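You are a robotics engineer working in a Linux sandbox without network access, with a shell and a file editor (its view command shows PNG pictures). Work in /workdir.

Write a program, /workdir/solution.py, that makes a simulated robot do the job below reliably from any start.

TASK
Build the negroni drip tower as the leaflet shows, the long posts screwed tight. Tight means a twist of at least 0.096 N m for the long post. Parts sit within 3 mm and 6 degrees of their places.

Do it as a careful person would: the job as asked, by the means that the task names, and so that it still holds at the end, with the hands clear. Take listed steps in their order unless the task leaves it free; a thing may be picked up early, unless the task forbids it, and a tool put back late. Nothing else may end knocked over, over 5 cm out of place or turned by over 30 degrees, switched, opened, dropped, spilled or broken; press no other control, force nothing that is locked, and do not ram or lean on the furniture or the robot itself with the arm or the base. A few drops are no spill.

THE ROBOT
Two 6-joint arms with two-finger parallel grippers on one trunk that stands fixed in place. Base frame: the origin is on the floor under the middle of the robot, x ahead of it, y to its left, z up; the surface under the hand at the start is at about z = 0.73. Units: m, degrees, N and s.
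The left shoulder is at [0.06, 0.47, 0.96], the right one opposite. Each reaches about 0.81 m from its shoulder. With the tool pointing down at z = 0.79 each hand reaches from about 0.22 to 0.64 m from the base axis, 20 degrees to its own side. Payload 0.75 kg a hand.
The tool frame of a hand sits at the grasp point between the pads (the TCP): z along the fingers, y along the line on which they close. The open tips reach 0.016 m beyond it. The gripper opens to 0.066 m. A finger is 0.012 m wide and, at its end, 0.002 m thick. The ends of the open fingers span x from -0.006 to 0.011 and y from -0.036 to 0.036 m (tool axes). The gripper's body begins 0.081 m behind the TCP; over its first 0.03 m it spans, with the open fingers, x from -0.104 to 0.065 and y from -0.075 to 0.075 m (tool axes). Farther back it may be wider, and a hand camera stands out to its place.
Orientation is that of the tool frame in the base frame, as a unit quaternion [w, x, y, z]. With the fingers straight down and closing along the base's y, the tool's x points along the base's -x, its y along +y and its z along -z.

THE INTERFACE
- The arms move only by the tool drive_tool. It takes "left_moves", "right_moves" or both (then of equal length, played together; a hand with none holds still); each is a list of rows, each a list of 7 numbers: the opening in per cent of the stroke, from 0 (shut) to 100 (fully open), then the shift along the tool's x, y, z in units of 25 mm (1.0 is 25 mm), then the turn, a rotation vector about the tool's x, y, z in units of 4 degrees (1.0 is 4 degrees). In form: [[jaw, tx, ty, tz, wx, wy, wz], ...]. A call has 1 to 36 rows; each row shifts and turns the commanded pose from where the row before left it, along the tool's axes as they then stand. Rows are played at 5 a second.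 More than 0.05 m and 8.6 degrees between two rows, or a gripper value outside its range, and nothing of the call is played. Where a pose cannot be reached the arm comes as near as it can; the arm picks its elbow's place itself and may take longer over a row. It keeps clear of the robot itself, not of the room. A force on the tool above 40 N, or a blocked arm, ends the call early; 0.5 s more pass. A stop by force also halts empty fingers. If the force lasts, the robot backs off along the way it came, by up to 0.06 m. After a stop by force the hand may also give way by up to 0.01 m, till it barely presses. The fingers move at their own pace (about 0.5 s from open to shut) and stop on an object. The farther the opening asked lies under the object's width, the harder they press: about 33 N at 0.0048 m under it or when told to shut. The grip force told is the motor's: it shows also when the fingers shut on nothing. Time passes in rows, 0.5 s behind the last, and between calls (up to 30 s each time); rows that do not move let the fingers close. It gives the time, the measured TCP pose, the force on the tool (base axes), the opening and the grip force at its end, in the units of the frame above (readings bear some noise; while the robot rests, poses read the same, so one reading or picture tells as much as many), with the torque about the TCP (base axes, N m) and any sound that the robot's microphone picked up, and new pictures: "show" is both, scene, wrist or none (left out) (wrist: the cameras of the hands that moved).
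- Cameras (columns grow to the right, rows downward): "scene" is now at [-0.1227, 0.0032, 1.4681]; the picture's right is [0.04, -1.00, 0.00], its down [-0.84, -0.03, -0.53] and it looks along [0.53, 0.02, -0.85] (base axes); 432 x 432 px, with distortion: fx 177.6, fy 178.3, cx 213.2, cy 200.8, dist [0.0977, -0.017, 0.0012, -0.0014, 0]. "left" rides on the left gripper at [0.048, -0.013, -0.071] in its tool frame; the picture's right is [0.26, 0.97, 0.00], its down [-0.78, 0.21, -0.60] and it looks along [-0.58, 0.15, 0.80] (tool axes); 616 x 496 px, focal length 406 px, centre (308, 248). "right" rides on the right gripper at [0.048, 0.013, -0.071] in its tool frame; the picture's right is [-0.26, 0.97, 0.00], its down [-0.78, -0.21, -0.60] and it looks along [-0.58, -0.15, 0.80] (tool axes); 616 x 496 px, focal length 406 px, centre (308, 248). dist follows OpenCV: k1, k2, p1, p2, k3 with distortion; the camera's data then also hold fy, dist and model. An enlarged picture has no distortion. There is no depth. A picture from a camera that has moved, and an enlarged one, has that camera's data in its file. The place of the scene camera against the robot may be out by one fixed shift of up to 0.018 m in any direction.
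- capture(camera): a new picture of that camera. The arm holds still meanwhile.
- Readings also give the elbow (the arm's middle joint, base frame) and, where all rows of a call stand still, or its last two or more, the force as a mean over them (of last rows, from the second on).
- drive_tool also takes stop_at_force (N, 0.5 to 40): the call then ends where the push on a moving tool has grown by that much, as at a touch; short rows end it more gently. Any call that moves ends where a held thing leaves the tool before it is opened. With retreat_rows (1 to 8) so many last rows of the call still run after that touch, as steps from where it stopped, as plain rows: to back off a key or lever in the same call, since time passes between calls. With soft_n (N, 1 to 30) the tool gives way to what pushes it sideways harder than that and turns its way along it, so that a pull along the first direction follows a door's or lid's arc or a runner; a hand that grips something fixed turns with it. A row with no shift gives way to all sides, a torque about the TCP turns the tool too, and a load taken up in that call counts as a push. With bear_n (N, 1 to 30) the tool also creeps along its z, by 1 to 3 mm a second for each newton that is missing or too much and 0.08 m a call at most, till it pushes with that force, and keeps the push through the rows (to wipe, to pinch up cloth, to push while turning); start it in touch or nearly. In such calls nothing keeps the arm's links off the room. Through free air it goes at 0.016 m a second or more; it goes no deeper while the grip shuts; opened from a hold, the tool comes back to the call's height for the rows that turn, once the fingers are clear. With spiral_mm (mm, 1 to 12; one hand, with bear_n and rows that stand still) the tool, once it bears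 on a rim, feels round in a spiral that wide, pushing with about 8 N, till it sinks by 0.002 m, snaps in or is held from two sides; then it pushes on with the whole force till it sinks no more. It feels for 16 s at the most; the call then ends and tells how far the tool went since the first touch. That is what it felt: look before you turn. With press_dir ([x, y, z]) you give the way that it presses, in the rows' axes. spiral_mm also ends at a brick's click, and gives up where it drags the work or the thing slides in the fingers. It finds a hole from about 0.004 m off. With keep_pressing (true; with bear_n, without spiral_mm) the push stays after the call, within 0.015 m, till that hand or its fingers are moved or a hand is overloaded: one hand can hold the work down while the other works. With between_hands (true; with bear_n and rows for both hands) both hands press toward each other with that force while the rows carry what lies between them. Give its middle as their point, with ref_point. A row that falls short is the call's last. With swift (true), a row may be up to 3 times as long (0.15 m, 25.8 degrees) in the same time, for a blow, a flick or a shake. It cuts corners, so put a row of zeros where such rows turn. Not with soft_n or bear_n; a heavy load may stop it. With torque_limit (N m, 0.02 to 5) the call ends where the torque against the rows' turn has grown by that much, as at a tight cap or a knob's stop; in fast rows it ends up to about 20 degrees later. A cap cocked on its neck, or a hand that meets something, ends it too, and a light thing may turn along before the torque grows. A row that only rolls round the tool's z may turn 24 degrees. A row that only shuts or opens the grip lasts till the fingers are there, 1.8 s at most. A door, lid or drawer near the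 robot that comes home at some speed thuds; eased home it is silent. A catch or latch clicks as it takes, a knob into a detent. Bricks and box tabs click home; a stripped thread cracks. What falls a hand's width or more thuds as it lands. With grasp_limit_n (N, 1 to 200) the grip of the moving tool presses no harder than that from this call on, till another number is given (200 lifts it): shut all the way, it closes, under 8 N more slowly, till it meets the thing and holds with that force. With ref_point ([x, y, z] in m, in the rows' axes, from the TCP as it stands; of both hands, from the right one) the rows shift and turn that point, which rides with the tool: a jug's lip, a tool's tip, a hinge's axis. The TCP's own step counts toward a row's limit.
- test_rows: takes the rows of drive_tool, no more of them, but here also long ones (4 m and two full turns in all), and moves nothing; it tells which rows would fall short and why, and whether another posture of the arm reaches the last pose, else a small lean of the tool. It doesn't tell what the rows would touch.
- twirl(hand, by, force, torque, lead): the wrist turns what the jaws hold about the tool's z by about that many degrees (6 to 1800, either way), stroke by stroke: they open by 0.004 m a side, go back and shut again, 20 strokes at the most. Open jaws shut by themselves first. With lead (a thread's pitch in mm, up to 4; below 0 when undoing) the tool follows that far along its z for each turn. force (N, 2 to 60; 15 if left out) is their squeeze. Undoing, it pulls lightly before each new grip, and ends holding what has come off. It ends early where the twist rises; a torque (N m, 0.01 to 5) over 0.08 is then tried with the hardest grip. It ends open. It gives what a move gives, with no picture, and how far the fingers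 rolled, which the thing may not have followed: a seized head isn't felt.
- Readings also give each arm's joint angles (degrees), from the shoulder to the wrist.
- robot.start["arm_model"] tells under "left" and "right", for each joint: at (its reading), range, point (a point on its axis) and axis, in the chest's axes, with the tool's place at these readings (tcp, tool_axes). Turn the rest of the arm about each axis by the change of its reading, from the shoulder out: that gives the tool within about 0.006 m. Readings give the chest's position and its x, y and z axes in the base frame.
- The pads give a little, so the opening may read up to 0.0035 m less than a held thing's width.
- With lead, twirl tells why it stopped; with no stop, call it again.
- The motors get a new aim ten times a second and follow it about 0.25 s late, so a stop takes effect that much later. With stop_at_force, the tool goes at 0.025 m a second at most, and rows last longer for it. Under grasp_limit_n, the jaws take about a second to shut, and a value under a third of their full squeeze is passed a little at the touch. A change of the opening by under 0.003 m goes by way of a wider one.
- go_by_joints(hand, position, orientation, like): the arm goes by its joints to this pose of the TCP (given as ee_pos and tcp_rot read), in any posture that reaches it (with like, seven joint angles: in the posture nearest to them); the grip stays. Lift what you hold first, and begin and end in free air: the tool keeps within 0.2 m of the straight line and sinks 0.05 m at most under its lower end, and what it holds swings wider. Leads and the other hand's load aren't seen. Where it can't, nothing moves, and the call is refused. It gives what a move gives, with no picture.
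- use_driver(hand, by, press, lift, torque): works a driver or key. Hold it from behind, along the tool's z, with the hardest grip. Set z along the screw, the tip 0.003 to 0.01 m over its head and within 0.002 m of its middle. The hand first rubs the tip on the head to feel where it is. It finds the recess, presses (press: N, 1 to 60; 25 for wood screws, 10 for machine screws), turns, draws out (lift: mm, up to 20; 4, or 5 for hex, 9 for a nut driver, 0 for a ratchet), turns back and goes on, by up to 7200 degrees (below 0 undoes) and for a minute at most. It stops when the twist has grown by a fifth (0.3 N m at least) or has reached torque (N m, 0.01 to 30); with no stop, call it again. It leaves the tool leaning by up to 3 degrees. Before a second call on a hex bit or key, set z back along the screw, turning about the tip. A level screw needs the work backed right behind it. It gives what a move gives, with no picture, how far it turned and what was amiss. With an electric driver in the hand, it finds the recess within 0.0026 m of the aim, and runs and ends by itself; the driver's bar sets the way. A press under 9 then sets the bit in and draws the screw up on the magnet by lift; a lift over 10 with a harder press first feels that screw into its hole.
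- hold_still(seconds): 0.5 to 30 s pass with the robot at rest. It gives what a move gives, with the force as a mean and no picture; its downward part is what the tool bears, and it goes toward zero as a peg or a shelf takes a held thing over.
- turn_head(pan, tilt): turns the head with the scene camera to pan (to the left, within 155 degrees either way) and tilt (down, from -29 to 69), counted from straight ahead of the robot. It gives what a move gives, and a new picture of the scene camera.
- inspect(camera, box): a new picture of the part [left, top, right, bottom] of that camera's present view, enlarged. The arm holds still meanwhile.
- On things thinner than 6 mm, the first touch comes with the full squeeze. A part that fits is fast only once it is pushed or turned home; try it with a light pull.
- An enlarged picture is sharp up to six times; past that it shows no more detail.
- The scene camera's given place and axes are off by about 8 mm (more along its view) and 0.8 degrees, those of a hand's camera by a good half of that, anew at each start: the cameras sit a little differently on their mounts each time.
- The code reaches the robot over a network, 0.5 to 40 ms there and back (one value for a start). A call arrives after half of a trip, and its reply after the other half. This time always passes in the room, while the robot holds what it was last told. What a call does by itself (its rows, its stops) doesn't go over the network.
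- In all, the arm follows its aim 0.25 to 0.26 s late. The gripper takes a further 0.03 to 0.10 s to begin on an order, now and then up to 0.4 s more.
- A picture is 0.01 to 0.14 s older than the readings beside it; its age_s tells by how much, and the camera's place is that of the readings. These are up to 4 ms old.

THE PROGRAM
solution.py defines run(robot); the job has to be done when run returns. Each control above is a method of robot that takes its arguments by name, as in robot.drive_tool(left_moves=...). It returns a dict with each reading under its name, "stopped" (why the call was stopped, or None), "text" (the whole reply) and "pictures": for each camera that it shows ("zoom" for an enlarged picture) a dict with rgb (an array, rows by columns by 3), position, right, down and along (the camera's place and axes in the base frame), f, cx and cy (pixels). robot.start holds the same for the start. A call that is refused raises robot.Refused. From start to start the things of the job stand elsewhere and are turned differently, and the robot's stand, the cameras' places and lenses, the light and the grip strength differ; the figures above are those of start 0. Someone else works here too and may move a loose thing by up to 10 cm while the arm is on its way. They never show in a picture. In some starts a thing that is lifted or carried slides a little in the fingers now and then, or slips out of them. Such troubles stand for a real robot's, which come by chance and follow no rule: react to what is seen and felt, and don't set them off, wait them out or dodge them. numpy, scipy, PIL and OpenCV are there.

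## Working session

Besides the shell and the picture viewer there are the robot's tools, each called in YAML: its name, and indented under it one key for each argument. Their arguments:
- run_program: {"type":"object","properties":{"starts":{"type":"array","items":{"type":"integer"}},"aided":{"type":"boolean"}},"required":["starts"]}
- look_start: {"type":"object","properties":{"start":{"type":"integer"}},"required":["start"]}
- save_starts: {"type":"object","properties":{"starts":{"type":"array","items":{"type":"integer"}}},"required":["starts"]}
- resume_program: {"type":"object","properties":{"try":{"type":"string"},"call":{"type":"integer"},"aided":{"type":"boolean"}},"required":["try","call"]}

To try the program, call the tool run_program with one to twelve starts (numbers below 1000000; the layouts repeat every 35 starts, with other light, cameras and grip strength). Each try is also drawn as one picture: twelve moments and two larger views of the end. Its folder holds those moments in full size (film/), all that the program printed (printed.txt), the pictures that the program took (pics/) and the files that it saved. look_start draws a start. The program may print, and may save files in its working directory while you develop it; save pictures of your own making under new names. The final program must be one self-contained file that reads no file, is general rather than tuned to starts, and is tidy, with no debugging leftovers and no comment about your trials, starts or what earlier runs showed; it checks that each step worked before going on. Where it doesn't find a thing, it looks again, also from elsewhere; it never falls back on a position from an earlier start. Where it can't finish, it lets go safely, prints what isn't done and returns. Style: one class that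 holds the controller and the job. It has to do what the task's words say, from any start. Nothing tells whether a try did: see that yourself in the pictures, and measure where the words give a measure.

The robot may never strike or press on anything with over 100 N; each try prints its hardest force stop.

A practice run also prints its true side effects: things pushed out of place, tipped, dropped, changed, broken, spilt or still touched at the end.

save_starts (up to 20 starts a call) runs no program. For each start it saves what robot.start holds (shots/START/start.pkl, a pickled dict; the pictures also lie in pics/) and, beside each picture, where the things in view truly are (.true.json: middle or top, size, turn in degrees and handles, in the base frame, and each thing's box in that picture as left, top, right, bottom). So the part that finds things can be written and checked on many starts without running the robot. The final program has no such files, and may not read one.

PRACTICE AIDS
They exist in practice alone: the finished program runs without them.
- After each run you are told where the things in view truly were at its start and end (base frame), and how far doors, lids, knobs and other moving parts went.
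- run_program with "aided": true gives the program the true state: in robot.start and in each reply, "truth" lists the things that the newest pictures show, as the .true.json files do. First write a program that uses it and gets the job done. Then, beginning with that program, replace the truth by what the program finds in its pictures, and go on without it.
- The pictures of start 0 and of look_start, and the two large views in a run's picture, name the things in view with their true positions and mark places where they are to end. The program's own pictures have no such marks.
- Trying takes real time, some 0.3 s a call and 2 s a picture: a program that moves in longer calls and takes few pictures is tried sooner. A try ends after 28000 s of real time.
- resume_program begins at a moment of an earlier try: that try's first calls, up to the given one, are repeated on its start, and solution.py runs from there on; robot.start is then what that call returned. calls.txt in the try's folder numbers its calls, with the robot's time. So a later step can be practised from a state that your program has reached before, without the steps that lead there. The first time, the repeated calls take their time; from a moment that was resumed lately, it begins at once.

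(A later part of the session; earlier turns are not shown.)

```bash
cd /workdir && ls && wc -l src/*.py && cat dev/mk.sh && cat src/a_geometry.py
```

```text
__pycache__
dev
pano
pics
runs
shots
solution.py
src
start0
   421 src/a_geometry.py
   413 src/b_sight.py
   184 src/c_motion.py
   265 src/d_hands.py
   329 src/e_survey.py
   125 src/f_plans.py
   292 src/g_job.py
     4 src/z_run.py
  2033 total
#!/bin/bash
# usage: mk.sh main.py  -> solution.py with dev hooks
cd /workdir; cat src/[a-y]_*.py dev/hooks.py dev/$1 > solution.py; python3 -m py_compile solution.py
"""Builds the negroni drip tower.

Lengths are in millimetres and angles in radians unless a name says otherwise.
Poses are 4 x 4 matrices. One Kalman filter holds the errors of the arms and
cameras together with the poses of all things; it is fed by fitting the outlines
of the known shapes to the pictures.
"""
import itertools
from copy import copy
from types import SimpleNamespace as Record

import cv2
import numpy as np
from scipy.linalg import block_diag
from scipy.spatial import ConvexHull
from scipy.spatial.transform import Rotation

DEG = np.pi / 180
TABLE = 730.0
SIDE = {"left": -1, "right": 1}
OTHER = {"left": "right", "right": "left"}
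UP = np.array([0.0, 0.0, 1.0])
WORKSPACE = np.array([*itertools.product((190, 820), (-690, 560), (TABLE, TABLE + 60)), (880, 0, TABLE + 280)])
EDGE, BRIGHT_LINE, DARK_LINE = range(3)
LINE_WIDTH, CLOSE_UP = 1.5, 2.3
BACK, LIFT, HOVER = 58.0, 36.0, 22.0
IN_HAND = [0.3 * DEG, 1.0 * DEG, 0.3 * DEG, 0.8, 0.25, 0.8]
SLID = [0.6 * DEG, 11 * DEG, 0.6 * DEG, 3.0, 0.3, 3.5]
JITTER = [0.06 * DEG] * 3 + [0.2] * 3
MODEL_ERROR = [0.1 * DEG] * 3 + [0.12] * 3


# ---------------------------------------------------------------- geometry

def pose(rotation=np.eye(3), position=(0, 0, 0)):
    result = np.eye(4)
    result[:3, :3], result[:3, 3] = rotation, position
    return result


def shift(x=0.0, y=0.0, z=0.0):
    return pose(position=(x, y, z))


def turn(axis, angle):
    """A rotation about the x, y or z axis (0, 1, 2)."""
    i, j = (axis + 1) % 3, (axis + 2) % 3
    result = np.eye(4)
    result[i, i] = result[j, j] = np.cos(angle)
    result[j, i] = np.sin(angle)
    result[i, j] = -result[j, i]
    return result


def nudge(vector):
    """The pose given by a rotation vector and a shift."""
    return pose(cv2.Rodrigues(np.asarray(vector[:3], float))[0], vector[3:])


def inverse(frame):
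    return pose(frame[:3, :3].T, -frame[:3, :3].T @ frame[:3, 3])


def apply(frame, points):
    return np.asarray(points) @ frame[:3, :3].T + frame[:3, 3]


def adjoint(frame):
    """Turns a small nudge in this frame's axes into a twist of the world."""
    rotation, (x, y, z) = frame[:3, :3], frame[:3, 3]
    result = np.zeros((6, 6))
    result[:3, :3] = result[3:, 3:] = rotation
    result[3:, :3] = np.array([[0, -z, y], [z, 0, -x], [-y, x, 0]]) @ rotation
    return result


def rotation_between(a, b):
    """The rotation vector, in world axes, that takes pose a to pose b."""
    return Rotation.from_matrix(b[:3, :3] @ a[:3, :3].T).as_rotvec()


def between(a, b, part):
    step = Rotation.from_rotvec(rotation_between(a, b) * part).as_matrix()
    return pose(step @ a[:3, :3], a[:3, 3] + part * (b[:3, 3] - a[:3, 3]))


def norm(vectors):
    return np.linalg.norm(vectors, axis=-1)


def unit(vectors):
    return vectors / np.maximum(norm(vectors), 1e-9)[..., None]


def wrap(angle, period=2 * np.pi):
    return (angle + period / 2) % period - period / 2


def yaw_of(frame):
    return np.arctan2(frame[1, 0], frame[0, 0])


def tilt_of(frame):
    return np.arccos(np.clip(frame[2, 2], -1, 1))


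def cloud(points):
    """Points with the ball that holds them."""
    centre = (points.min(0) + points.max(0)) / 2
    return Record(points=points, centre=centre, radius=norm(points - centre).max())


def hull(points):
    """A convex body: its corners, their ball and its bounding planes."""
    points = np.array(points, float)
    outside = ConvexHull(points)
    body = cloud(points[outside.vertices])
    body.planes = np.unique(outside.equations.round(4), axis=0)
    return body


def surround(clouds):
    return Record(clouds=clouds, centres=np.array([c.centre for c in clouds]), radii=np.array([c.radius for c in clouds]))


def body_gaps(body, frame, around):
    """Distances from a convex body at this pose to the clouds near it; the first is the least."""
    near = norm(around.centres - apply(frame, body.centre)) < around.radii + body.radius + 60
    normals = body.planes[:, :3] @ frame[:3, :3].T
    limits = (body.planes[:, 3] - normals @ frame[:3, 3])[:, None]
    return sorted((normals @ around.clouds[n].points.T + limits).max(0).min() for n in np.flatnonzero(near)) or [99.0]


def cuboid(xs, ys, zs):
    return hull(list(itertools.product(xs, ys, zs)))


# ---------------------------------------------------------------- the arms

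REACH = 199.7
SHOULDER = {hand: shift(60, -470 * side, 960) for hand, side in SIDE.items()}
JOINT_LOW = np.array([-100, -95, 24, -115, 14, -168]) * DEG
JOINT_HIGH = np.array([100, 68, 165, 115, 120, 168]) * DEG
PARKED = np.array([-5, -21, 114, 0, 87, 0]) * DEG
LEVERS = np.array([520, 520, 400, 150, 210, 100])
OPEN = 66.0
PAD_X, PAD_TIP = 3.5, 16.0
FINGERS = [hull([(x, side * y, z) for z, xs, ys in ((16, (-2, 9), (0, 2)), (-35, (-10.5, 23), (0, 19)),
                                                    (-81, (-17, 30), (0, 38))) for x in xs for y in ys])
           for side in (-1, 1)]
HAND = [cuboid((-30, 32), (-75, 75), (-114, -81)), cuboid((-104, -30), (-25, 25), (-140, -81)),
        cuboid((32, 65), (-28, 28), (-100, -69)), cuboid((-32, 32), (-38, 38), (-215, -114))]
FOREARM = cuboid((-32, 32), (-42, 42), (-25, 325))
UPPER_ARM = cuboid((-35, 90), (-50, 50), (0, 335))
PLATE_FRONT, PLATE_TOP = 180.0, 835.0
PLATE = cuboid((-100, PLATE_FRONT), (-600, 600), (790, PLATE_TOP))
CAMERA_ON_HAND = {hand: turn(2, side * 14.85 * DEG) @ shift(49.7, 0, -71) @ turn(1, -36.64 * DEG) @ turn(2, np.pi / 2)
                  for hand, side in SIDE.items()}


def links(hand, q):
    """The frames behind each of the six joints; the last is the tool's."""
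    side = SIDE[hand]
    steps = (SHOULDER[hand] @ turn(2, side * q[0]), turn(1, q[1]), shift(60, 0, 300) @ turn(1, q[2]),
             shift(z=300) @ turn(2, side * q[3]), turn(1, q[4]), shift(z=REACH) @ turn(2, side * q[5]))
    return list(itertools.accumulate(steps, np.matmul))


def joints_for(hand, tool):
    """Joint angles, elbow up, that come as near to this tool pose as the arm's length allows."""
    side = SIDE[hand]
    wrist = tool[:3, 3] - REACH * tool[:3, 2] - SHOULDER[hand][:3, 3]
    upper, lower, crank = np.hypot(60, 300), 300.0, np.arctan2(60, 300)
    bend = np.arccos(np.clip((wrist @ wrist - upper ** 2 - lower ** 2) / (2 * upper * lower), -1, 1))
    bearing = np.arctan2(wrist[1], wrist[0])
    line = np.arctan2(np.hypot(wrist[0], wrist[1]), wrist[2])
    shoulder = line - np.arctan2(lower * np.sin(bend), upper + lower * np.cos(bend)) - crank
    rest = (turn(2, bearing) @ turn(1, shoulder + bend + crank)).T @ tool
    return np.array([side * bearing, shoulder, bend + crank, side * np.arctan2(rest[1, 2], rest[0, 2]),
                     np.arccos(np.clip(rest[2, 2], -1, 1)), side * np.arctan2(rest[2, 1], -rest[2, 0])])


def from_shoulder(hand, points):
    """The level distance and the bearing of points from an arm's shoulder."""
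    x, y, _ = (points - SHOULDER[hand][:3, 3]).T
    return np.hypot(x, y), np.arctan2(y, x)


def joint_lag(q):
    """How far each joint comes to rest from its command after moving down (first row) or up."""
    reach = 306 * np.sin(q[1] + 0.2) + 300 * np.sin(q[1] + q[2]) + 50 * np.sin(q[1] + q[2] + q[4])
    return np.array([[0.12, 0.0043 * reach - 0.15, 0.95, 0.24, 0.3, 0.08],
                     [-0.13, 0.0006 * reach - 0.03, 0.03, -0.2, -0.24, -0.1]]) * DEG


def joint_room(q):
    """How far the nearest joint is from the end of its usable range."""
    return min((q - JOINT_LOW).min(), (JOINT_HIGH - q).min())


# ---------------------------------------------------------------- shapes

GRID = 0.25


def turned(profile, creases=(), bands=(), rims=(), frame=np.eye(4)):
    """A solid of revolution with its visible circles (radius, height).

    Glass has painted bands, and rims that show from afar as dark lines on the near side or all round.
    """
    profile = np.array(profile, float)
    radius, height = profile.max(0)
    section = np.vstack([profile, profile[::-1] * (-1, 1)])
    filled = np.zeros((int((height + 16) / GRID), int((radius + 16) / GRID)), np.uint8)
    cv2.fillPoly(filled, [np.round((section + 8) / GRID).astype(np.int32)], 1)
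    field = (cv2.distanceTransform(1 - filled, cv2.DIST_L2, 3) - cv2.distanceTransform(filled, cv2.DIST_L2, 3)) * GRID
    return Record(round=True, profile=profile, creases=creases, bands=bands, rims=rims, field=field, frame=frame)


def board(length, width, height, holes=(), frame=np.eye(4)):
    """A box lying along x, with holes (x, radius, chamfer) along its middle line."""
    return Record(round=False, size=np.array([length, width, height], float), holes=holes, bands=(), frame=frame)


def ring(radius, height, step, x=0.0):
    angles = np.linspace(0, 2 * np.pi, max(10, int(2 * np.pi * radius / step)), endpoint=False)
    cos, sin = np.cos(angles), np.sin(angles)
    return np.c_[x + radius * cos, radius * sin, 0 * cos + height], np.c_[-sin, cos, 0 * cos]


def stroke(start, end, step):
    start, end = np.array(start, float), np.array(end, float)
    count = max(1, int(norm(end - start) / step))
    parts = (np.arange(count)[:, None] + 0.5) / count
    return start + parts * (end - start), np.tile(unit(end - start), (count, 1))


def turned_edges(piece, eye, step, close):
    """Yields points, tangents and the look of the piece's edges, as seen from the eye."""
    profile, glass = piece.profile, bool(piece.bands)
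    normals = unit(np.diff(profile, axis=0)[:, ::-1] * (1, -1))
    distance, bearing = np.hypot(eye[0], eye[1]), np.arctan2(eye[1], eye[0])

    def facing(normal, points):
        outward = unit(points * (1, 1, 0))
        return ((normal[0] * outward + normal[1] * UP) * unit(eye - points)).sum(1)

    def near_side(radius, height, whole=False):
        points, tangents = ring(radius, height, step)
        near = (facing((1, 0), points) > 0) | whole
        return points[near], tangents[near]

    side_on = eye[2] - profile[:, 1].max() / 2 < 0.45 * distance
    for radius, height in piece.bands:
        for depth in (0, 2) if close else (1.0 if side_on else 0.5,):
            yield *near_side(radius, height - depth), EDGE if close else BRIGHT_LINE
    for radius, height, whole in piece.rims if not close else ():
        yield *near_side(radius, height, whole and not side_on), DARK_LINE
    for radius, height in piece.creases if close or not glass else ():
        yield *ring(radius, height, step), EDGE
    for k, ((r0, z0), (r1, z1), normal) in enumerate(zip(profile, profile[1:], normals)):
        if r0 > 0 and not glass and (r0, z0) not in piece.creases:
            points, tangents = ring(r0, z0, step)
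            outline = facing(normals[k - 1], points) * facing(normal, points) < 0
            yield points[outline], tangents[outline], EDGE
        if normal[0] > 0.3 and z1 - z0 > 2.5 and (not glass or side_on or close and z1 > 25):
            cosine = (r0 - normal[1] / normal[0] * (eye[2] - z0)) / max(distance, 1e-6)
            spacing = step * (1.5 if glass and not side_on else 0.7)
            for angle in bearing + np.arccos(cosine) * np.array([-1, 1]) if abs(cosine) < 1 else ():
                cos, sin = np.cos(angle), np.sin(angle)
                yield *stroke((r0 * cos, r0 * sin, z0), (r1 * cos, r1 * sin, z1), spacing), EDGE


def board_edges(piece, eye, step, close):
    length, width, height = piece.size
    corners = np.array([(1, 1), (-1, 1), (-1, -1), (1, -1)]) * (length / 2, width / 2)
    seen = [eye[1] > width / 2, eye[0] < -length / 2, eye[1] < -width / 2, eye[0] > length / 2]
    for k in range(4):
        a, b = corners[k], corners[(k + 1) % 4]
        yield *stroke((*a, height), (*b, height), step * min(1, 1.5 * norm(b - a) / length)), EDGE
        if seen[k]:
            yield *stroke((*a, 0), (*b, 0), 2 * step), EDGE
        if seen[k] != seen[k - 1]:
            yield *stroke((*a, 0), (*a, height), step), EDGE
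    for x, radius, chamfer in piece.holes if eye[2] > height else ():
        yield *ring(radius + chamfer, height, step * (1.6 if radius > 15 else 0.5 if close else 0.7), x), EDGE


def distance_to(piece, points):
    """Signed distance from points (in the piece's frame) to the piece; only small values are exact."""
    if piece.round:
        rows, columns = piece.field.shape
        row = np.clip((points[..., 2] + 8) / GRID + 0.5, 0, rows - 1).astype(int)
        column = np.minimum((np.hypot(points[..., 0], points[..., 1]) + 8) / GRID + 0.5, columns - 1).astype(int)
        return piece.field[row, column]
    result = (np.abs(points - (0, 0, piece.size[2] / 2)) - piece.size / 2).max(-1)
    for x, radius, _ in piece.holes:
        result = np.maximum(result, radius - np.hypot(points[..., 0] - x, points[..., 1]))
    return result


def skin(piece, step=5.0):
    """Points spread over the piece's outside."""
    if piece.round:
        top = int(piece.profile[:, 1].argmax()) + 2
        outer = piece.profile[:top]
        levels = [a + t * (b - a) for a, b in zip(outer, outer[1:])
                  for t in np.linspace(0, 1, int(norm(b - a) / step) + 1, endpoint=False)] + [outer[-1]]
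        points = np.vstack([ring(radius, height, step)[0] for radius, height in levels])
    else:
        spacing = step * (1.4 if piece.size.max() < 260 else 3)
        axes = [np.linspace(0, 1, int(size / spacing) + 2) for size in piece.size]
        grid = np.array(list(itertools.product(*axes)))
        points = (grid[((grid == 0) | (grid == 1)).any(1)] - (0.5, 0.5, 0)) * piece.size
    return apply(piece.frame, points)


def shape(material, *pieces, grip=None):
    """A thing's shape. Grip is (width, lowest height for the fingertips, top of the gripped band)."""
    result, first = cloud(np.vstack([skin(piece) for piece in pieces])), pieces[0]
    result.pieces, result.grip, result.height = pieces, grip, result.points[:, 2].max()
    result.material, result.round, result.glass = material, first.round, material == "glass"
    local = apply(inverse(first.frame), result.points)
    face = result.points if first.round else result.points[(local[:, 2] > first.size[2] - 0.1)
                                                           & (distance_to(first, local - UP) < 0)]
    if material == "steel":
        face = np.vstack([ring(radius, result.height - sunk, 4)[0] for radius, sunk in ((24, 0), (9, 7), (4, 7))])
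    if material == "paper":
        face = face[face[:, 2] < 60]
    result.level = face[:, 2].mean()
    result.inside = (face + 0.15 * (face.mean(0) - face))[np.random.default_rng(0).permutation(len(face))[:60]]
    result.body = hull(np.vstack([ring(1.05 * r, z, 99)[0] for r, z in first.profile]) if first.round else result.points)
    return result


def leanings(profile):
    """The tilts at which a turned thing can lie: those of the long edges of its section's hull."""
    section = np.vstack([profile, profile * (-1, 1)])
    corners = section[ConvexHull(section).vertices]
    edges = np.roll(corners, -1, axis=0) - corners
    return sorted(np.arctan2(dz, dr) for dr, dz in edges if dz >= 0 and np.hypot(dr, dz) > 12 and (dz > 0 or dr < 0))


def resting(form, tilt, yaw):
    """The pose of a thing that rests on the plane z = 0 with its middle over the origin."""
    frame = turn(2, yaw) @ turn(1, -tilt)
    return shift(*-apply(frame, form.centre)[:2], -apply(frame, form.points)[:, 2].min()) @ frame


# Ranges of brightness and of the two colour differences, counted from those of the table.
MATERIALS = {
    "table": [((-1.2, -0.14, -0.14), (0.5, 0.12, 0.12))],
    "paper": [((0.05, 0.2, -0.1), (1.2, 0.45, 0.14))],
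    "china": [((0.35, 0.2, -0.12), (1.5, 0.42, 0.12))],
    "steel": [((-0.25, 0.3, -0.05), (0.55, 0.5, 0.18)), ((-0.35, 0.92, 0.55), (0.4, 1.5, 1.2))],
    "pale wood": [((-0.05, 0.55, 0.38), (0.7, 0.76, 0.7))],
    "dark wood": [((-1.3, 0.68, 0.25), (-0.08, 1.02, 0.7))],
    "brass": [((-1.3, 0.2, 0.65), (0.2, 0.75, 1.7)), ((-1.6, 0.75, 1.0), (0.0, 1.4, 1.9))],
    "copper": [((-1.8, 0.9, 0.55), (-0.3, 2.4, 1.2))],
}

SPAN = 66.0
SHAPES = {
    "base": shape("dark wood", board(200, 120, 26, [(-SPAN, 4.2, 0.6), (0, 28, 0.5), (SPAN, 4.2, 0.6)])),
    "dark shelf": shape("dark wood", board(168, 54, 10, [(-SPAN, 5.5, 0.7), (0, 18, 0.7), (SPAN, 5.5, 0.7)]),
                        grip=(54, -3, 10)),
    "pale shelf": shape("pale wood", board(168, 54, 10, [(-SPAN, 5.5, 0.7), (0, 7, 0.7), (SPAN, 5.5, 0.7)]),
                        grip=(54, -3, 10)),
    "long post": shape("dark wood", turned(
        [(0, 0), (4, 0), (4, 12), (10.3, 12), (10.3, 124), (5, 124), (5, 147.5), (3, 150), (0, 150)],
        [(10.3, 12), (10.3, 124), (3, 150)]), grip=(20.6, 88, 124)),
    "short post": shape("dark wood", turned(
        [(0, 16), (5, 16), (5, 0), (10.3, 0), (10.3, 76), (5, 76), (5, 95.5), (3, 98), (0, 98)],
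        [(10.3, 0), (10.3, 17), (10.3, 76), (3, 98)]), grip=(20.6, 24, 60)),
    "finial": shape("brass", turned(
        [(0, 13), (5, 13), (5, 0), (9, 0), (9, 19.5), (6.7, 24), (3, 26), (0, 26)], [(9, 0)]), grip=(18, 4, 19.5)),
    "funnel": shape("copper", turned(
        [(0, 0), (8, 0), (8, 16), (15.5, 16), (15.5, 31.5), (15, 32), (12.5, 32), (12.5, 20), (5, 18), (5, 5), (0, 5)],
        [(15.5, 31.5), (12.5, 32), (5, 18)]), grip=(31, 18, 31.5)),
    "basket": shape("steel", turned(
        [(0, 0), (20, 0), (20, 27), (23.7, 27), (23.7, 36.5), (23.2, 37), (17.5, 37), (16, 35.5), (16, 28), (0, 28)],
        [(23.7, 36.5), (17.5, 37)]), grip=(47.4, 29.5, 36.5)),
    "spreader": shape("china", turned(
        [(0, 0), (15.5, 0), (15.5, 6), (23.5, 6), (23.5, 14), (22.5, 15), (0, 15)], [(23.5, 14)]), grip=(47, 8, 14)),
    "valve": shape("brass", turned(
        [(0, 0), (6.5, 0), (6.5, 20), (14.7, 20), (14.7, 42.3), (14, 43), (12.5, 43), (10.5, 41), (10.5, 30), (0, 30)],
        [(14.7, 42.3), (10.5, 41)]), turned(
        [(0, 0), (2, 0), (2, 7), (4.3, 7), (4.3, 10.3), (0, 10.3)], [(4.3, 10.3)],
        frame=shift(14.5, 0, 24) @ turn(1, np.pi / 2)), grip=(29.4, 30, 42)),
    "lid": shape("dark wood", turned(
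        [(0, 0), (23.5, 0), (23.5, 6), (27.7, 6), (27.7, 11), (26.7, 12), (7, 12), (7, 24.5), (5.5, 26), (0, 26)],
        [(27.7, 11), (7, 12), (7, 24.5)]), grip=(14, 14.5, 24.5)),
    "flask": shape("glass", turned(
        [(0, 0), (27, 0), (27, 40), (24, 48), (12, 56), (12, 66), (9, 66), (0, 60)], [(12, 66), (9.5, 66)],
        [(27.2, 17.6), (27.2, 27.6), (27.2, 37.6)], [(10.5, 66, True)]), grip=(54, 16, 40)),
    "chamber": shape("glass", turned(
        [(0, 0), (17.5, 0), (17.5, 21), (24, 21), (24, 57), (21, 57), (21, 22), (0, 22)], [(24, 57), (21, 57)],
        [(24.2, 34.5), (24.2, 46.5)], [(22.5, 57, True), (23.5, 23, False), (17, 23, True)]), grip=(48, 33, 57)),
    "reservoir": shape("glass", turned(
        [(0, 0), (10, 0), (10, 13), (27, 24), (27, 61), (24, 61), (24, 25), (0, 15)], [(27, 61), (24, 61)],
        [(27.2, 34.5), (27.2, 43.5), (27.2, 52.5)], [(25.5, 61, True), (26.5, 25, False)]), grip=(54, 34, 61)),
    "rack": shape("pale wood", board(230, 60, 22)),
    "long block": shape("pale wood", board(240, 70, 28, [(-85, 8.5, 0), (-10, 18, 0), (75, 10.5, 0)])),
    "small block": shape("pale wood", board(60, 60, 28, [(0, 8, 0)])),
    "shelf rest": shape("pale wood", *(board(14, 168, 14, frame=shift(x)) for x in (-40, 40)), board(66, 14, 8)),
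    "leaflet": shape("paper", board(424, 304, 4, frame=turn(0, 60 * DEG) @ shift(y=152))),
}

# The leaflet's steps: each part with its seat on the base (x, z), and how deep it goes in.
SEATS = {"long post 1": (-SPAN, 20, 6), "long post 2": (SPAN, 20, 6), "flask": (0, 20, 6), "funnel": (0, 70, 16),
         "dark shelf": (0, 138, 26), "chamber": (0, 127, 21), "basket": (0, 157, 27), "spreader": (0, 188, 6),
         "short post 1": (-SPAN, 148, 16), "short post 2": (SPAN, 148, 16), "pale shelf": (0, 224, 22),
         "finial 1": (-SPAN, 234, 12), "finial 2": (SPAN, 234, 12), "valve": (0, 214, 20), "reservoir": (0, 244, 13),
         "lid": (0, 299, 6)}
SCREWED_HOME, RAIL, RECESS = 14.0, 14.0, 20.0
STROKE, TIGHT = 300 * DEG, 0.14
AWKWARD, MOST_TROUBLES = 15.0, 14
SHELVES = ("dark shelf", "pale shelf")
RACKED = {"long post 1": (-90, 10), "long post 2": (-30, 10), "short post 1": (30, 22), "short post 2": (90, 22)}
FIXTURES = ("leaflet", "rack", "shelf rest", "long block", "small block")
TIPPY = ("reservoir", "valve", "funnel")
```

```bash
cd /workdir && cat src/b_sight.py
```

```text
# ---------------------------------------------------------------- pictures

def project(view, camera, points):
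    local = (points - camera[:3, 3]) @ camera[:3, :3]
    return local[..., :2] / np.maximum(local[..., 2:], 1.0) * view.f + view.centre


def colours(rgb):
    """Logarithmic brightness, two colour differences and the blue channel, lightly smoothed."""
    log = cv2.GaussianBlur(np.log(rgb.astype(np.float32) + 12), (0, 0), 0.8)
    red, green, blue = cv2.split(log)
    return cv2.merge([(red + green + blue) / 3, 1.8 * (red - green), 1.2 * ((red + green) / 2 - blue), blue])


def sample(image, pixels, mode=cv2.INTER_LINEAR):
    pixels = pixels.astype(np.float32)
    return cv2.remap(image, pixels[..., 0], pixels[..., 1], mode, borderMode=cv2.BORDER_REPLICATE)


def edge_maps(image, scale, looks):
    """For each look and each of eight directions, how clearly such an edge or line crosses each pixel."""
    dx, dy = (cv2.Sobel(image[..., :3], cv2.CV_32F, *order, scale=0.25) for order in ((1, 0), (0, 1)))
    xx, xy, yy = (dx * dx).sum(2), (dx * dy).sum(2), (dy * dy).sum(2)
    blue, reach = cv2.GaussianBlur(image[..., 3], (0, 0), 0.5), LINE_WIDTH * scale / 2 + 1.6
    maps = []
    for look in range(looks):
        planes = []
        for angle in np.arange(8) * np.pi / 8:
            cos, sin = np.cos(angle), np.sin(angle)
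            if look == EDGE:
                planes.append(np.sqrt(np.maximum(xx * cos * cos + 2 * xy * cos * sin + yy * sin * sin, 0)))
            else:
                line = blue if look == BRIGHT_LINE else -blue
                sides = [cv2.warpAffine(line, np.float32([[1, 0, way * cos], [0, 1, way * sin]]), line.shape[::-1],
                                        borderMode=cv2.BORDER_REPLICATE) for way in (-reach, reach)]
                planes.append(line - np.maximum(*sides))
        maps += [np.maximum(planes[k] - 0.7 * np.maximum(planes[k - 4], 0), 0) for k in range(8)]
    return [(m * m / (m * m + 0.07 ** 2)).astype(np.float32) for m in maps]


def spread(maps, radius):
    """The maps widened by a radius in pixels, less their local mean so that clutter does not score."""
    result = []
    for plane in maps:
        if radius >= 2:
            plane = cv2.dilate(cv2.blur(plane, (2, 2)), np.ones((int(radius) + 1,) * 2, np.uint8))
        size = int(6 * radius + 7) | 1
        result.append(cv2.GaussianBlur(plane, (0, 0), 0.6 * radius) - 0.8 * cv2.blur(plane, (size, size)))
    return np.array(result)


def map_index(normals, looks):
    return np.round(np.arctan2(normals[:, 1], normals[:, 0]) / (np.pi / 8)).astype(int) % 8 + 8 * looks


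def find_edges(image, pixels, normals, looks, scale, window):
    """For each outline point: the offset along its normal of the likeliest edge, and that edge's strength."""
    flank = int(round(LINE_WIDTH * min(scale, CLOSE_UP) + 3.2))
    offsets = np.arange(-2 * window - flank, 2 * window + flank + 1) / 2
    along = normals[:, ::-1] * (1, -1)
    line = pixels[:, None] + offsets[:, None] * normals[:, None]
    profile = sum(sample(image, line + way * along[:, None]) for way in (-1.4, 0, 1.4)) / 3
    slope = norm(profile[:, flank + 2:2 - flank, :3] - profile[:, flank - 2:-2 - flank, :3])
    blue = cv2.GaussianBlur(profile[..., 3], (7, 1), 1.0) * np.where(looks == DARK_LINE, -1, 1)[:, None]
    ridge = blue[:, flank:-flank] - np.maximum(blue[:, :-2 * flank], blue[:, 2 * flank:])
    noise = np.percentile(slope, 25, axis=1, keepdims=True)
    strength = np.where(looks[:, None] == EDGE, slope, ridge) - np.minimum(noise, 1.5 * np.median(noise)) + 0.012
    offsets = offsets[flank:-flank]
    peaks = (strength[:, 1:-1] >= strength[:, :-2]) & (strength[:, 1:-1] >= strength[:, 2:])
    merit = peaks * np.minimum(strength[:, 1:-1], 0.25) * np.exp(-(offsets[1:-1] / window) ** 2)
    row, best = np.arange(len(pixels)), merit.argmax(1) + 1
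    before, top, after = (strength[row, best + k] for k in (-1, 0, 1))
    fine = np.clip(0.5 * (before - after) / np.minimum(before - 2 * top + after, -1e-6), -1, 1)
    return offsets[best] + fine / 2, top * peaks[row, best - 1]


def behind(body, eye, points, margin):
    """Whether the sight lines from the eye to the points (in the body's frame) pass through the convex body."""
    start = body.planes[:, :3] @ eye + body.planes[:, 3] - margin
    rate = (points - eye) @ body.planes[:, :3].T
    crossing = -start / np.where(np.abs(rate) < 1e-9, 1e-9, rate)
    enter = np.where(rate < 0, crossing, 0).max(1)
    leave = np.where(rate >= 0, crossing, 1).min(1)
    return enter < leave


def material_maps(image):
    """For each material, how well each pixel's colour suits it."""
    pixels = image[::4, ::4, :3].reshape(-1, 3)
    pixels = pixels[pixels[:, 0] > np.percentile(pixels[:, 0], 90) - 1.0]
    greenest = np.median(pixels[pixels[:, 1] <= np.percentile(pixels[:, 1], 15)], axis=0)
    colour = image[..., :3] - np.median(pixels[norm((pixels - greenest)[:, 1:]) < 0.12], axis=0)
    maps = {name: np.max([np.clip(1 - np.maximum(np.float32(low) - colour, colour - np.float32(high)).max(2) / 0.08, 0, 1)
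                          for low, high in ranges], axis=0) for name, ranges in MATERIALS.items()}
    blue = image[..., 3]
    lines = blue - cv2.morphologyEx(blue, cv2.MORPH_OPEN, np.ones((5, 5), np.uint8))
    colourless = (colour[..., 1] < 0.55) & (colour[..., 2] < 0.35)
    maps["glass"] = cv2.dilate(np.clip(lines / 0.05 - 1, 0, 1) * colourless, np.ones((5, 5), np.uint8))
    return maps


class Failure(Exception):
    """A step could not be done."""


class TowerBuilder:
    """Holds the estimate of the world, the arm controller and the job."""

    def __init__(self, robot):
        self.robot = robot
        self.random = np.random.default_rng(0)
        self.mean, self.covariance = np.zeros(0), np.zeros((0, 0))
        self.things, self.arms = {}, {}
        self.scene = Record(mount=self.new_state([1.0 * DEG] * 3 + [11.0] * 3), given=np.eye(4))
        for hand in SIDE:
            self.arms[hand] = Record(
                offsets=self.new_state(np.array([1.2, 0.5, 0.4, 3.8, 2.0, 3.0]) * DEG),
                stand=self.new_state([0.4 * DEG, 0.4 * DEG, 0, 4.0, 4.0, 2.5]),
                mount=self.new_state([0.35 * DEG] * 3 + [3.5, 3.5, 6.0]), jitter=self.new_state(JITTER),
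                exact=False, held=None, jaw=OPEN, bias=np.zeros((2, 6)), way=np.zeros(6, int))
        for name in ("base", *FIXTURES, *SEATS):
            kind = name.rstrip(" 12")
            self.things[name] = Record(kind=kind, shape=SHAPES[kind], index=self.new_state(np.zeros(6)),
                                       frame=np.eye(4), parent=None, lost=True, hints=[], tight=False, reseated=0)
        self.table_rays = self.site = self.label_side = None
        self.calibrated = False
        self.take(robot.start)
        for arm in self.arms.values():
            arm.command = arm.read

    # ------------------------------------------------------------ the estimate

    def new_state(self, deviations):
        """Adds unknowns to the filter and gives their indices."""
        index = np.arange(len(self.mean), len(self.mean) + len(deviations))
        self.mean = np.pad(self.mean, (0, len(index)))
        self.covariance = np.pad(self.covariance, (0, len(index)))
        self.forget(index, deviations)
        return index

    def forget(self, index, deviations):
        self.mean[index] = self.covariance[index, :] = self.covariance[:, index] = 0
        self.covariance[index, index] = np.square(deviations)

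    def fade(self, index, deviations, kept):
        """Keeps only a part of what is known of these unknowns."""
        self.mean[index] *= kept
        self.covariance[index, :] *= kept
        self.covariance[:, index] *= kept
        self.covariance[index, index] += (1 - kept ** 2) * np.square(deviations)

    def put(self, name, frame, deviations, parent=None, pivot=None):
        """Starts a thing afresh at a pose within its parent: the world (None), a hand or another thing.

        The deviations are turns about the pivot and shifts, both in the parent's axes.
        """
        thing = self.things[name]
        thing.frame, thing.parent, thing.lost = frame, parent, False
        self.forget(thing.index, np.zeros(6))
        self.doubt(name, deviations, pivot)

    def doubt(self, name, deviations, pivot=None):
        """Adds to the uncertainty of a thing's pose."""
        thing = self.things[name]
        pivot = apply(thing.frame, thing.shape.centre) if pivot is None else pivot
        ways = adjoint(inverse(thing.frame) @ shift(*pivot)) * deviations
        self.covariance[np.ix_(thing.index, thing.index)] += ways @ ways.T

    def saved(self):
        return self.mean.copy(), self.covariance.copy(), {name: copy(thing) for name, thing in self.things.items()}

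    def restore(self, state):
        self.mean, self.covariance = state[0].copy(), state[1].copy()
        for name, thing in state[2].items():
            vars(self.things[name]).update(vars(thing))

    def locate(self, name):
        """The true pose of a hand's tool or of a thing, and how it twists with the unknowns."""
        change = np.zeros((6, len(self.mean)))
        if name is None:
            return np.eye(4), change
        if name in SIDE:
            return self.locate_tool(name, self.arms[name].q)
        thing = self.things[name]
        parent, change = self.locate(thing.parent)
        change[:, thing.index] = adjoint(parent @ thing.frame)
        return parent @ thing.frame @ nudge(self.mean[thing.index]), change

    def stand_error(self, hand):
        """The small motion by which a whole arm sits off its given place."""
        return SHOULDER[hand] @ nudge(self.mean[self.arms[hand].stand]) @ inverse(SHOULDER[hand])

    def locate_tool(self, hand, q):
        arm, side, stand = self.arms[hand], SIDE[hand], self.stand_error(hand)
        frames = [stand @ frame for frame in links(hand, q + self.mean[arm.offsets])]
        change = np.zeros((6, len(self.mean)))
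        for index, frame, axis in zip(arm.offsets, frames, (2, 1, 1, 2, 1, 2)):
            change[:, index] = adjoint(frame)[:, axis] * (side if axis == 2 else 1)
        change[:, arm.stand] = adjoint(SHOULDER[hand])
        change[:, arm.jitter] = adjoint(frames[-1])
        return frames[-1] @ nudge(self.mean[arm.jitter]), change

    def where(self, name):
        return self.locate(name)[0]

    def locate_camera(self, camera, q=None):
        if camera == "scene":
            nominal, change, index = self.scene.given, self.locate(None)[1], self.scene.mount
        else:
            tool, change = self.locate_tool(camera, self.arms[camera].q if q is None else q)
            nominal, index = tool @ CAMERA_ON_HAND[camera], self.arms[camera].mount
        change[:, index] = adjoint(nominal)
        return nominal @ nudge(self.mean[index]), change

    def take(self, reply):
        """Takes over the readings of a reply, and gives views of its pictures."""
        for hand, arm in self.arms.items():
            if hand + "_ee_pos" in reply:
                rotation = Rotation.from_quat(np.roll(reply[hand + "_tcp_rot"], -1)).as_matrix()
                arm.read = pose(rotation, 1000 * np.array(reply[hand + "_ee_pos"]))
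                arm.q = joints_for(hand, arm.read)
                arm.gap, arm.squeeze = 1000 * reply[hand + "_finger_gap"], reply[hand + "_finger_force"]
                arm.force, arm.torque = np.array(reply[hand + "_force"]), np.array(reply[hand + "_torque"])
        return {camera: self.view_of(camera, picture) for camera, picture in reply.get("pictures", {}).items()
                if camera != "zoom"}

    def view_of(self, camera, picture):
        axes = Rotation.from_matrix(np.array([picture[key] for key in ("right", "down", "along")]).T).as_matrix()
        if camera == "scene":
            self.scene.given = pose(axes, 1000 * np.array(picture["position"]))
        else:
            arm = self.arms[camera]
            arm.read = pose(axes @ CAMERA_ON_HAND[camera][:3, :3].T, arm.read[:3, 3])
            arm.q = joints_for(camera, arm.read)
        return Record(camera=camera, rgb=picture["rgb"], image=colours(picture["rgb"]), f=picture["f"],
                      centre=np.array([picture["cx"], picture["cy"]]) - 0.5)

    # ------------------------------------------------------------ fitting shapes to pictures

    def bodies(self, hand, q=None, gap=None):
        """The convex bodies of an arm with their frames: fingers, hand, forearm, upper arm."""
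        arm = self.arms[hand]
        q, gap = arm.q if q is None else q, arm.gap if gap is None else gap
        stand = self.stand_error(hand)
        frames = [stand @ frame for frame in links(hand, q + self.mean[arm.offsets])]
        tool = frames[-1]
        return ([(finger, tool @ shift(y=side * gap / 2)) for finger, side in zip(FINGERS, (-1, 1))]
                + [(body, tool) for body in HAND] + [(FOREARM, frames[3] @ shift(z=-300)), (UPPER_ARM, frames[1])])

    def screened(self, eye, points, name):
        """Which points of a thing lie behind the thing itself, and which behind other things."""
        by_itself, by_others = np.zeros(len(points), bool), behind(PLATE, eye, points, 3.0)
        rays = unit(eye - points)
        for other, thing in self.things.items():
            if thing.shape.glass or thing.lost and other != name:
                continue
            frame, result = self.where(other), by_itself if other == name else by_others
            offset = apply(frame, thing.shape.centre) - points
            nearest = (offset * rays).sum(1)
            radius = thing.shape.radius + 1
            close = ~result & (nearest > -radius) & (norm(offset - nearest[:, None] * rays) < radius)
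            if close.any():
                first = np.maximum(nearest[close] - radius, 0.9 if other == name else 3.0)
                depths = first[:, None] + np.linspace(0, 1, 56) ** 1.3 * (nearest[close] + radius - first)[:, None]
                probes = points[close, None] + depths[..., None] * rays[close, None]
                for piece in thing.shape.pieces:
                    inside = distance_to(piece, apply(inverse(frame @ piece.frame), probes)).min(1)
                    result[close] |= inside < (-0.4 if other == name else 0.4)
        return by_itself, by_others

    def hidden(self, view, eye, points, name):
        """The same, with the arms among the other things."""
        by_itself, by_others = self.screened(eye, points, name)
        for hand in SIDE:
            own = hand == view.camera
            for body, frame in self.bodies(hand)[:2 if own else None]:
                back = inverse(frame)
                by_others |= behind(body, apply(back, eye), apply(back, points), 1.0 if own else 3.0)
        return by_itself, by_others

    def in_view(self, view, name):
        shape = self.things[name].shape
        camera = self.locate_camera(view.camera)[0]
        local = apply(inverse(camera) @ self.where(name), shape.points[::7])
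        pixels = project(view, np.eye(4), local)
        return ((pixels > 0) & (pixels < view.image.shape[1::-1]) & (local[:, 2:] > 20)).all(1).sum() > 2

    def outline(self, view, name, occlusion=True):
        """Points on the visible edges of a thing, in its own frame, with their tangents."""
        thing, camera = self.things[name], self.locate_camera(view.camera)[0]
        frame, eye = self.where(name), camera[:3, 3]
        scale = view.f / norm(apply(frame, thing.shape.centre) - eye)
        step = max(3.0 / scale, thing.shape.radius / 28, 1.2)
        parts = []
        for piece in thing.shape.pieces:
            edges = turned_edges if piece.round else board_edges
            for points, tangents, look in edges(piece, apply(inverse(frame @ piece.frame), eye), step, scale > CLOSE_UP):
                parts.append(np.c_[apply(piece.frame, points), tangents @ piece.frame[:3, :3].T,
                                   np.full(len(points), look)])
        parts, share = np.vstack(parts), 1.0
        if occlusion:
            world = apply(frame, parts[:, :3])
            pixels = project(view, camera, world)
            keep = (pixels > 3).all(1) & (pixels < np.array(view.image.shape[1::-1]) - 4).all(1)
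            by_itself, by_others = self.hidden(view, eye, world, name)
            keep &= ((world - eye) @ camera[:3, 2] > 20) & ~by_itself & ~by_others
            parts, share = parts[keep], keep.sum() / max((~by_itself).sum(), 1)
        return Record(name=name, points=parts[:, :3], tangents=parts[:, 3:6], looks=parts[:, 6].astype(int),
                      scale=scale, share=share)

    def trace(self, view, outline):
        """An outline's pixels and normals, their motion with a nudge of the thing, and that nudge's unknowns."""
        camera, camera_change = self.locate_camera(view.camera)
        frame, change = self.locate(outline.name)
        relative = inverse(camera) @ frame
        local = apply(relative, outline.points)
        lens = np.zeros((len(local), 2, 3))
        lens[:, 0, 0] = lens[:, 1, 1] = 1
        lens[:, :, 2] = -local[:, :2] / local[:, 2:]
        lens = lens * (view.f / local[:, 2])[:, None, None] @ relative[:3, :3]
        tangents = unit(np.einsum("nij,nj->ni", lens, outline.tangents))
        arms = outline.points - self.things[outline.name].shape.centre
        motion = np.concatenate([np.cross(arms[:, None], lens), lens], axis=2)
        centre = frame @ shift(*self.things[outline.name].shape.centre)
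        return Record(pixels=local[:, :2] / local[:, 2:] * view.f + view.centre, normals=tangents[:, ::-1] * (1, -1),
                      motion=motion, change=adjoint(inverse(centre)) @ (change - camera_change))

    def search(self, view, outlines, most):
        """Moves the estimate, within its uncertainty and so many pixels, to where the outlines best meet the picture's edges."""
        traces = [self.trace(view, outline) for outline in outlines]
        change = np.vstack([trace.change for trace in traces])
        variances, ways = np.linalg.eigh(change @ self.covariance @ change.T)
        ways = ways[:, variances > 1e-12] / np.sqrt(variances[variances > 1e-12])
        states = self.covariance @ change.T @ ways
        stride = 1 + sum(len(outline.points) for outline in outlines) // 400
        moves = np.vstack([trace.motion @ (trace.change @ states) for trace in traces])[::stride]
        pixels = np.vstack([trace.pixels for trace in traces])[::stride]
        planes = np.concatenate([map_index(trace.normals, outline.looks)
                                 for trace, outline in zip(traces, outlines)])[::stride]
        _, sizes, axes = np.linalg.svd(moves.reshape(-1, moves.shape[2]) / np.sqrt(len(moves)), full_matrices=False)
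        if sizes[0] < 0.7:
            return
        axes, sizes = axes[sizes > 0.3], sizes[sizes > 0.3]
        axes, sizes = axes * np.minimum(most / sizes, 1)[:, None], np.minimum(sizes, most)
        moves, states = (moves @ axes.T).astype(np.float32), states @ axes.T
        margin = 3.5 * norm(sizes) + 20
        low = np.maximum(pixels.min(0) - margin, 0).astype(int)
        high = np.minimum(pixels.max(0) + margin, view.image.shape[1::-1]).astype(int)
        maps = edge_maps(view.image[low[1]:high[1], low[0]:high[0]], min(outlines[0].scale, CLOSE_UP), planes.max() // 8 + 1)
        radius = 2.0 ** np.clip(np.round(np.log2(sizes[0] / 5)), 0, 3)
        guesses = self.random.normal(size=(int(np.clip(400 * sizes[0], 1000, 9000)), len(sizes))) * 1.25
        guesses[0] = 0
        while radius >= 1:
            field = np.pad(spread(maps, radius), ((0, 0), (1, 1), (1, 1)))
            for reach in (1.0, 0.6, 0.35):
                at = (pixels - low + 1.5).astype(np.float32) + np.tensordot(guesses.astype(np.float32), moves, (1, 2))
                at = np.clip(at, 0, high - low + 1).astype(np.int32)
                scores = field[planes, at[..., 1], at[..., 0]].mean(1) - 0.003 * (guesses ** 2).sum(1)
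                best = guesses[np.argsort(-scores)[:int(20 * radius)]]
                steps = self.random.normal(size=(900, len(sizes))) * np.minimum(reach * radius * 1.3 / sizes, 0.7)
                guesses = np.vstack([best, best[self.random.integers(len(best), size=900)] + steps])
            radius /= 2
        self.mean = self.mean + states @ best[0]

    def refine(self, view, outlines, prior, window):
        """One step of the filter from the edges near the outlines. Gives the covariance and each one's support."""
        changes, weights, pulls, support = [], [], [], {}
        for outline in outlines:
            trace = self.trace(view, outline)
            offsets, strength = find_edges(view.image, trace.pixels, trace.normals, outline.looks,
                                           outline.scale, window + int(outline.scale / 3))
            tolerance = max(0.3 * window, 0.25 * outline.scale)
            weight = np.clip((strength - 0.025) / 0.05, 0, 1) / (1 + (offsets / tolerance) ** 2) ** 2
            support[outline.name] = np.mean((strength > 0.04) & (np.abs(offsets) < max(1.1, 0.45 * outline.scale)))
            weight *= min(1.0, 80 / len(weight)) / max(0.6, 0.2 * outline.scale) ** 2
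            rows = np.einsum("ni,nij->nj", trace.normals, trace.motion)
            information = rows.T @ (rows * weight[:, None])
            floor = np.linalg.inv(np.eye(6) + information @ np.diag(np.square(MODEL_ERROR)))
            changes.append(trace.change)
            weights.append(floor @ information)
            pulls.append(floor @ rows.T @ (weight * offsets))
        change, weight = np.vstack(changes), block_diag(*weights)
        gain = self.covariance @ change.T @ np.linalg.inv(np.eye(len(change))
                                                          + weight @ change @ self.covariance @ change.T)
        self.mean = prior + gain @ (np.concatenate(pulls) + weight @ change @ (self.mean - prior))
        covariance = self.covariance - gain @ weight @ change @ self.covariance
        return (covariance + covariance.T) / 2, support

    def observe(self, view, names, least=0.42, most=99.0):
        """Fits things to a view together. Gives their support: None where too little of them can be seen."""
        prior = self.mean.copy()

        def outlines_of(names):
            outlines = (self.outline(view, name) for name in names if self.in_view(view, name))
            return [outline for outline in outlines if len(outline.points) >= 22]

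        outlines = outlines_of(names)
        result = dict.fromkeys(names)
        if outlines:
            self.search(view, outlines, most)
            outlines = outlines_of(names)
        while outlines:
            for window in (3, 3, 2, 2):
                covariance, support = self.refine(view, outlines, prior, window)
            result.update(support)
            if min(support.values()) >= least:
                self.covariance = covariance
                return result
            outlines = [outline for outline in outlines if support[outline.name] >= least]
        self.mean = prior
        return result
```

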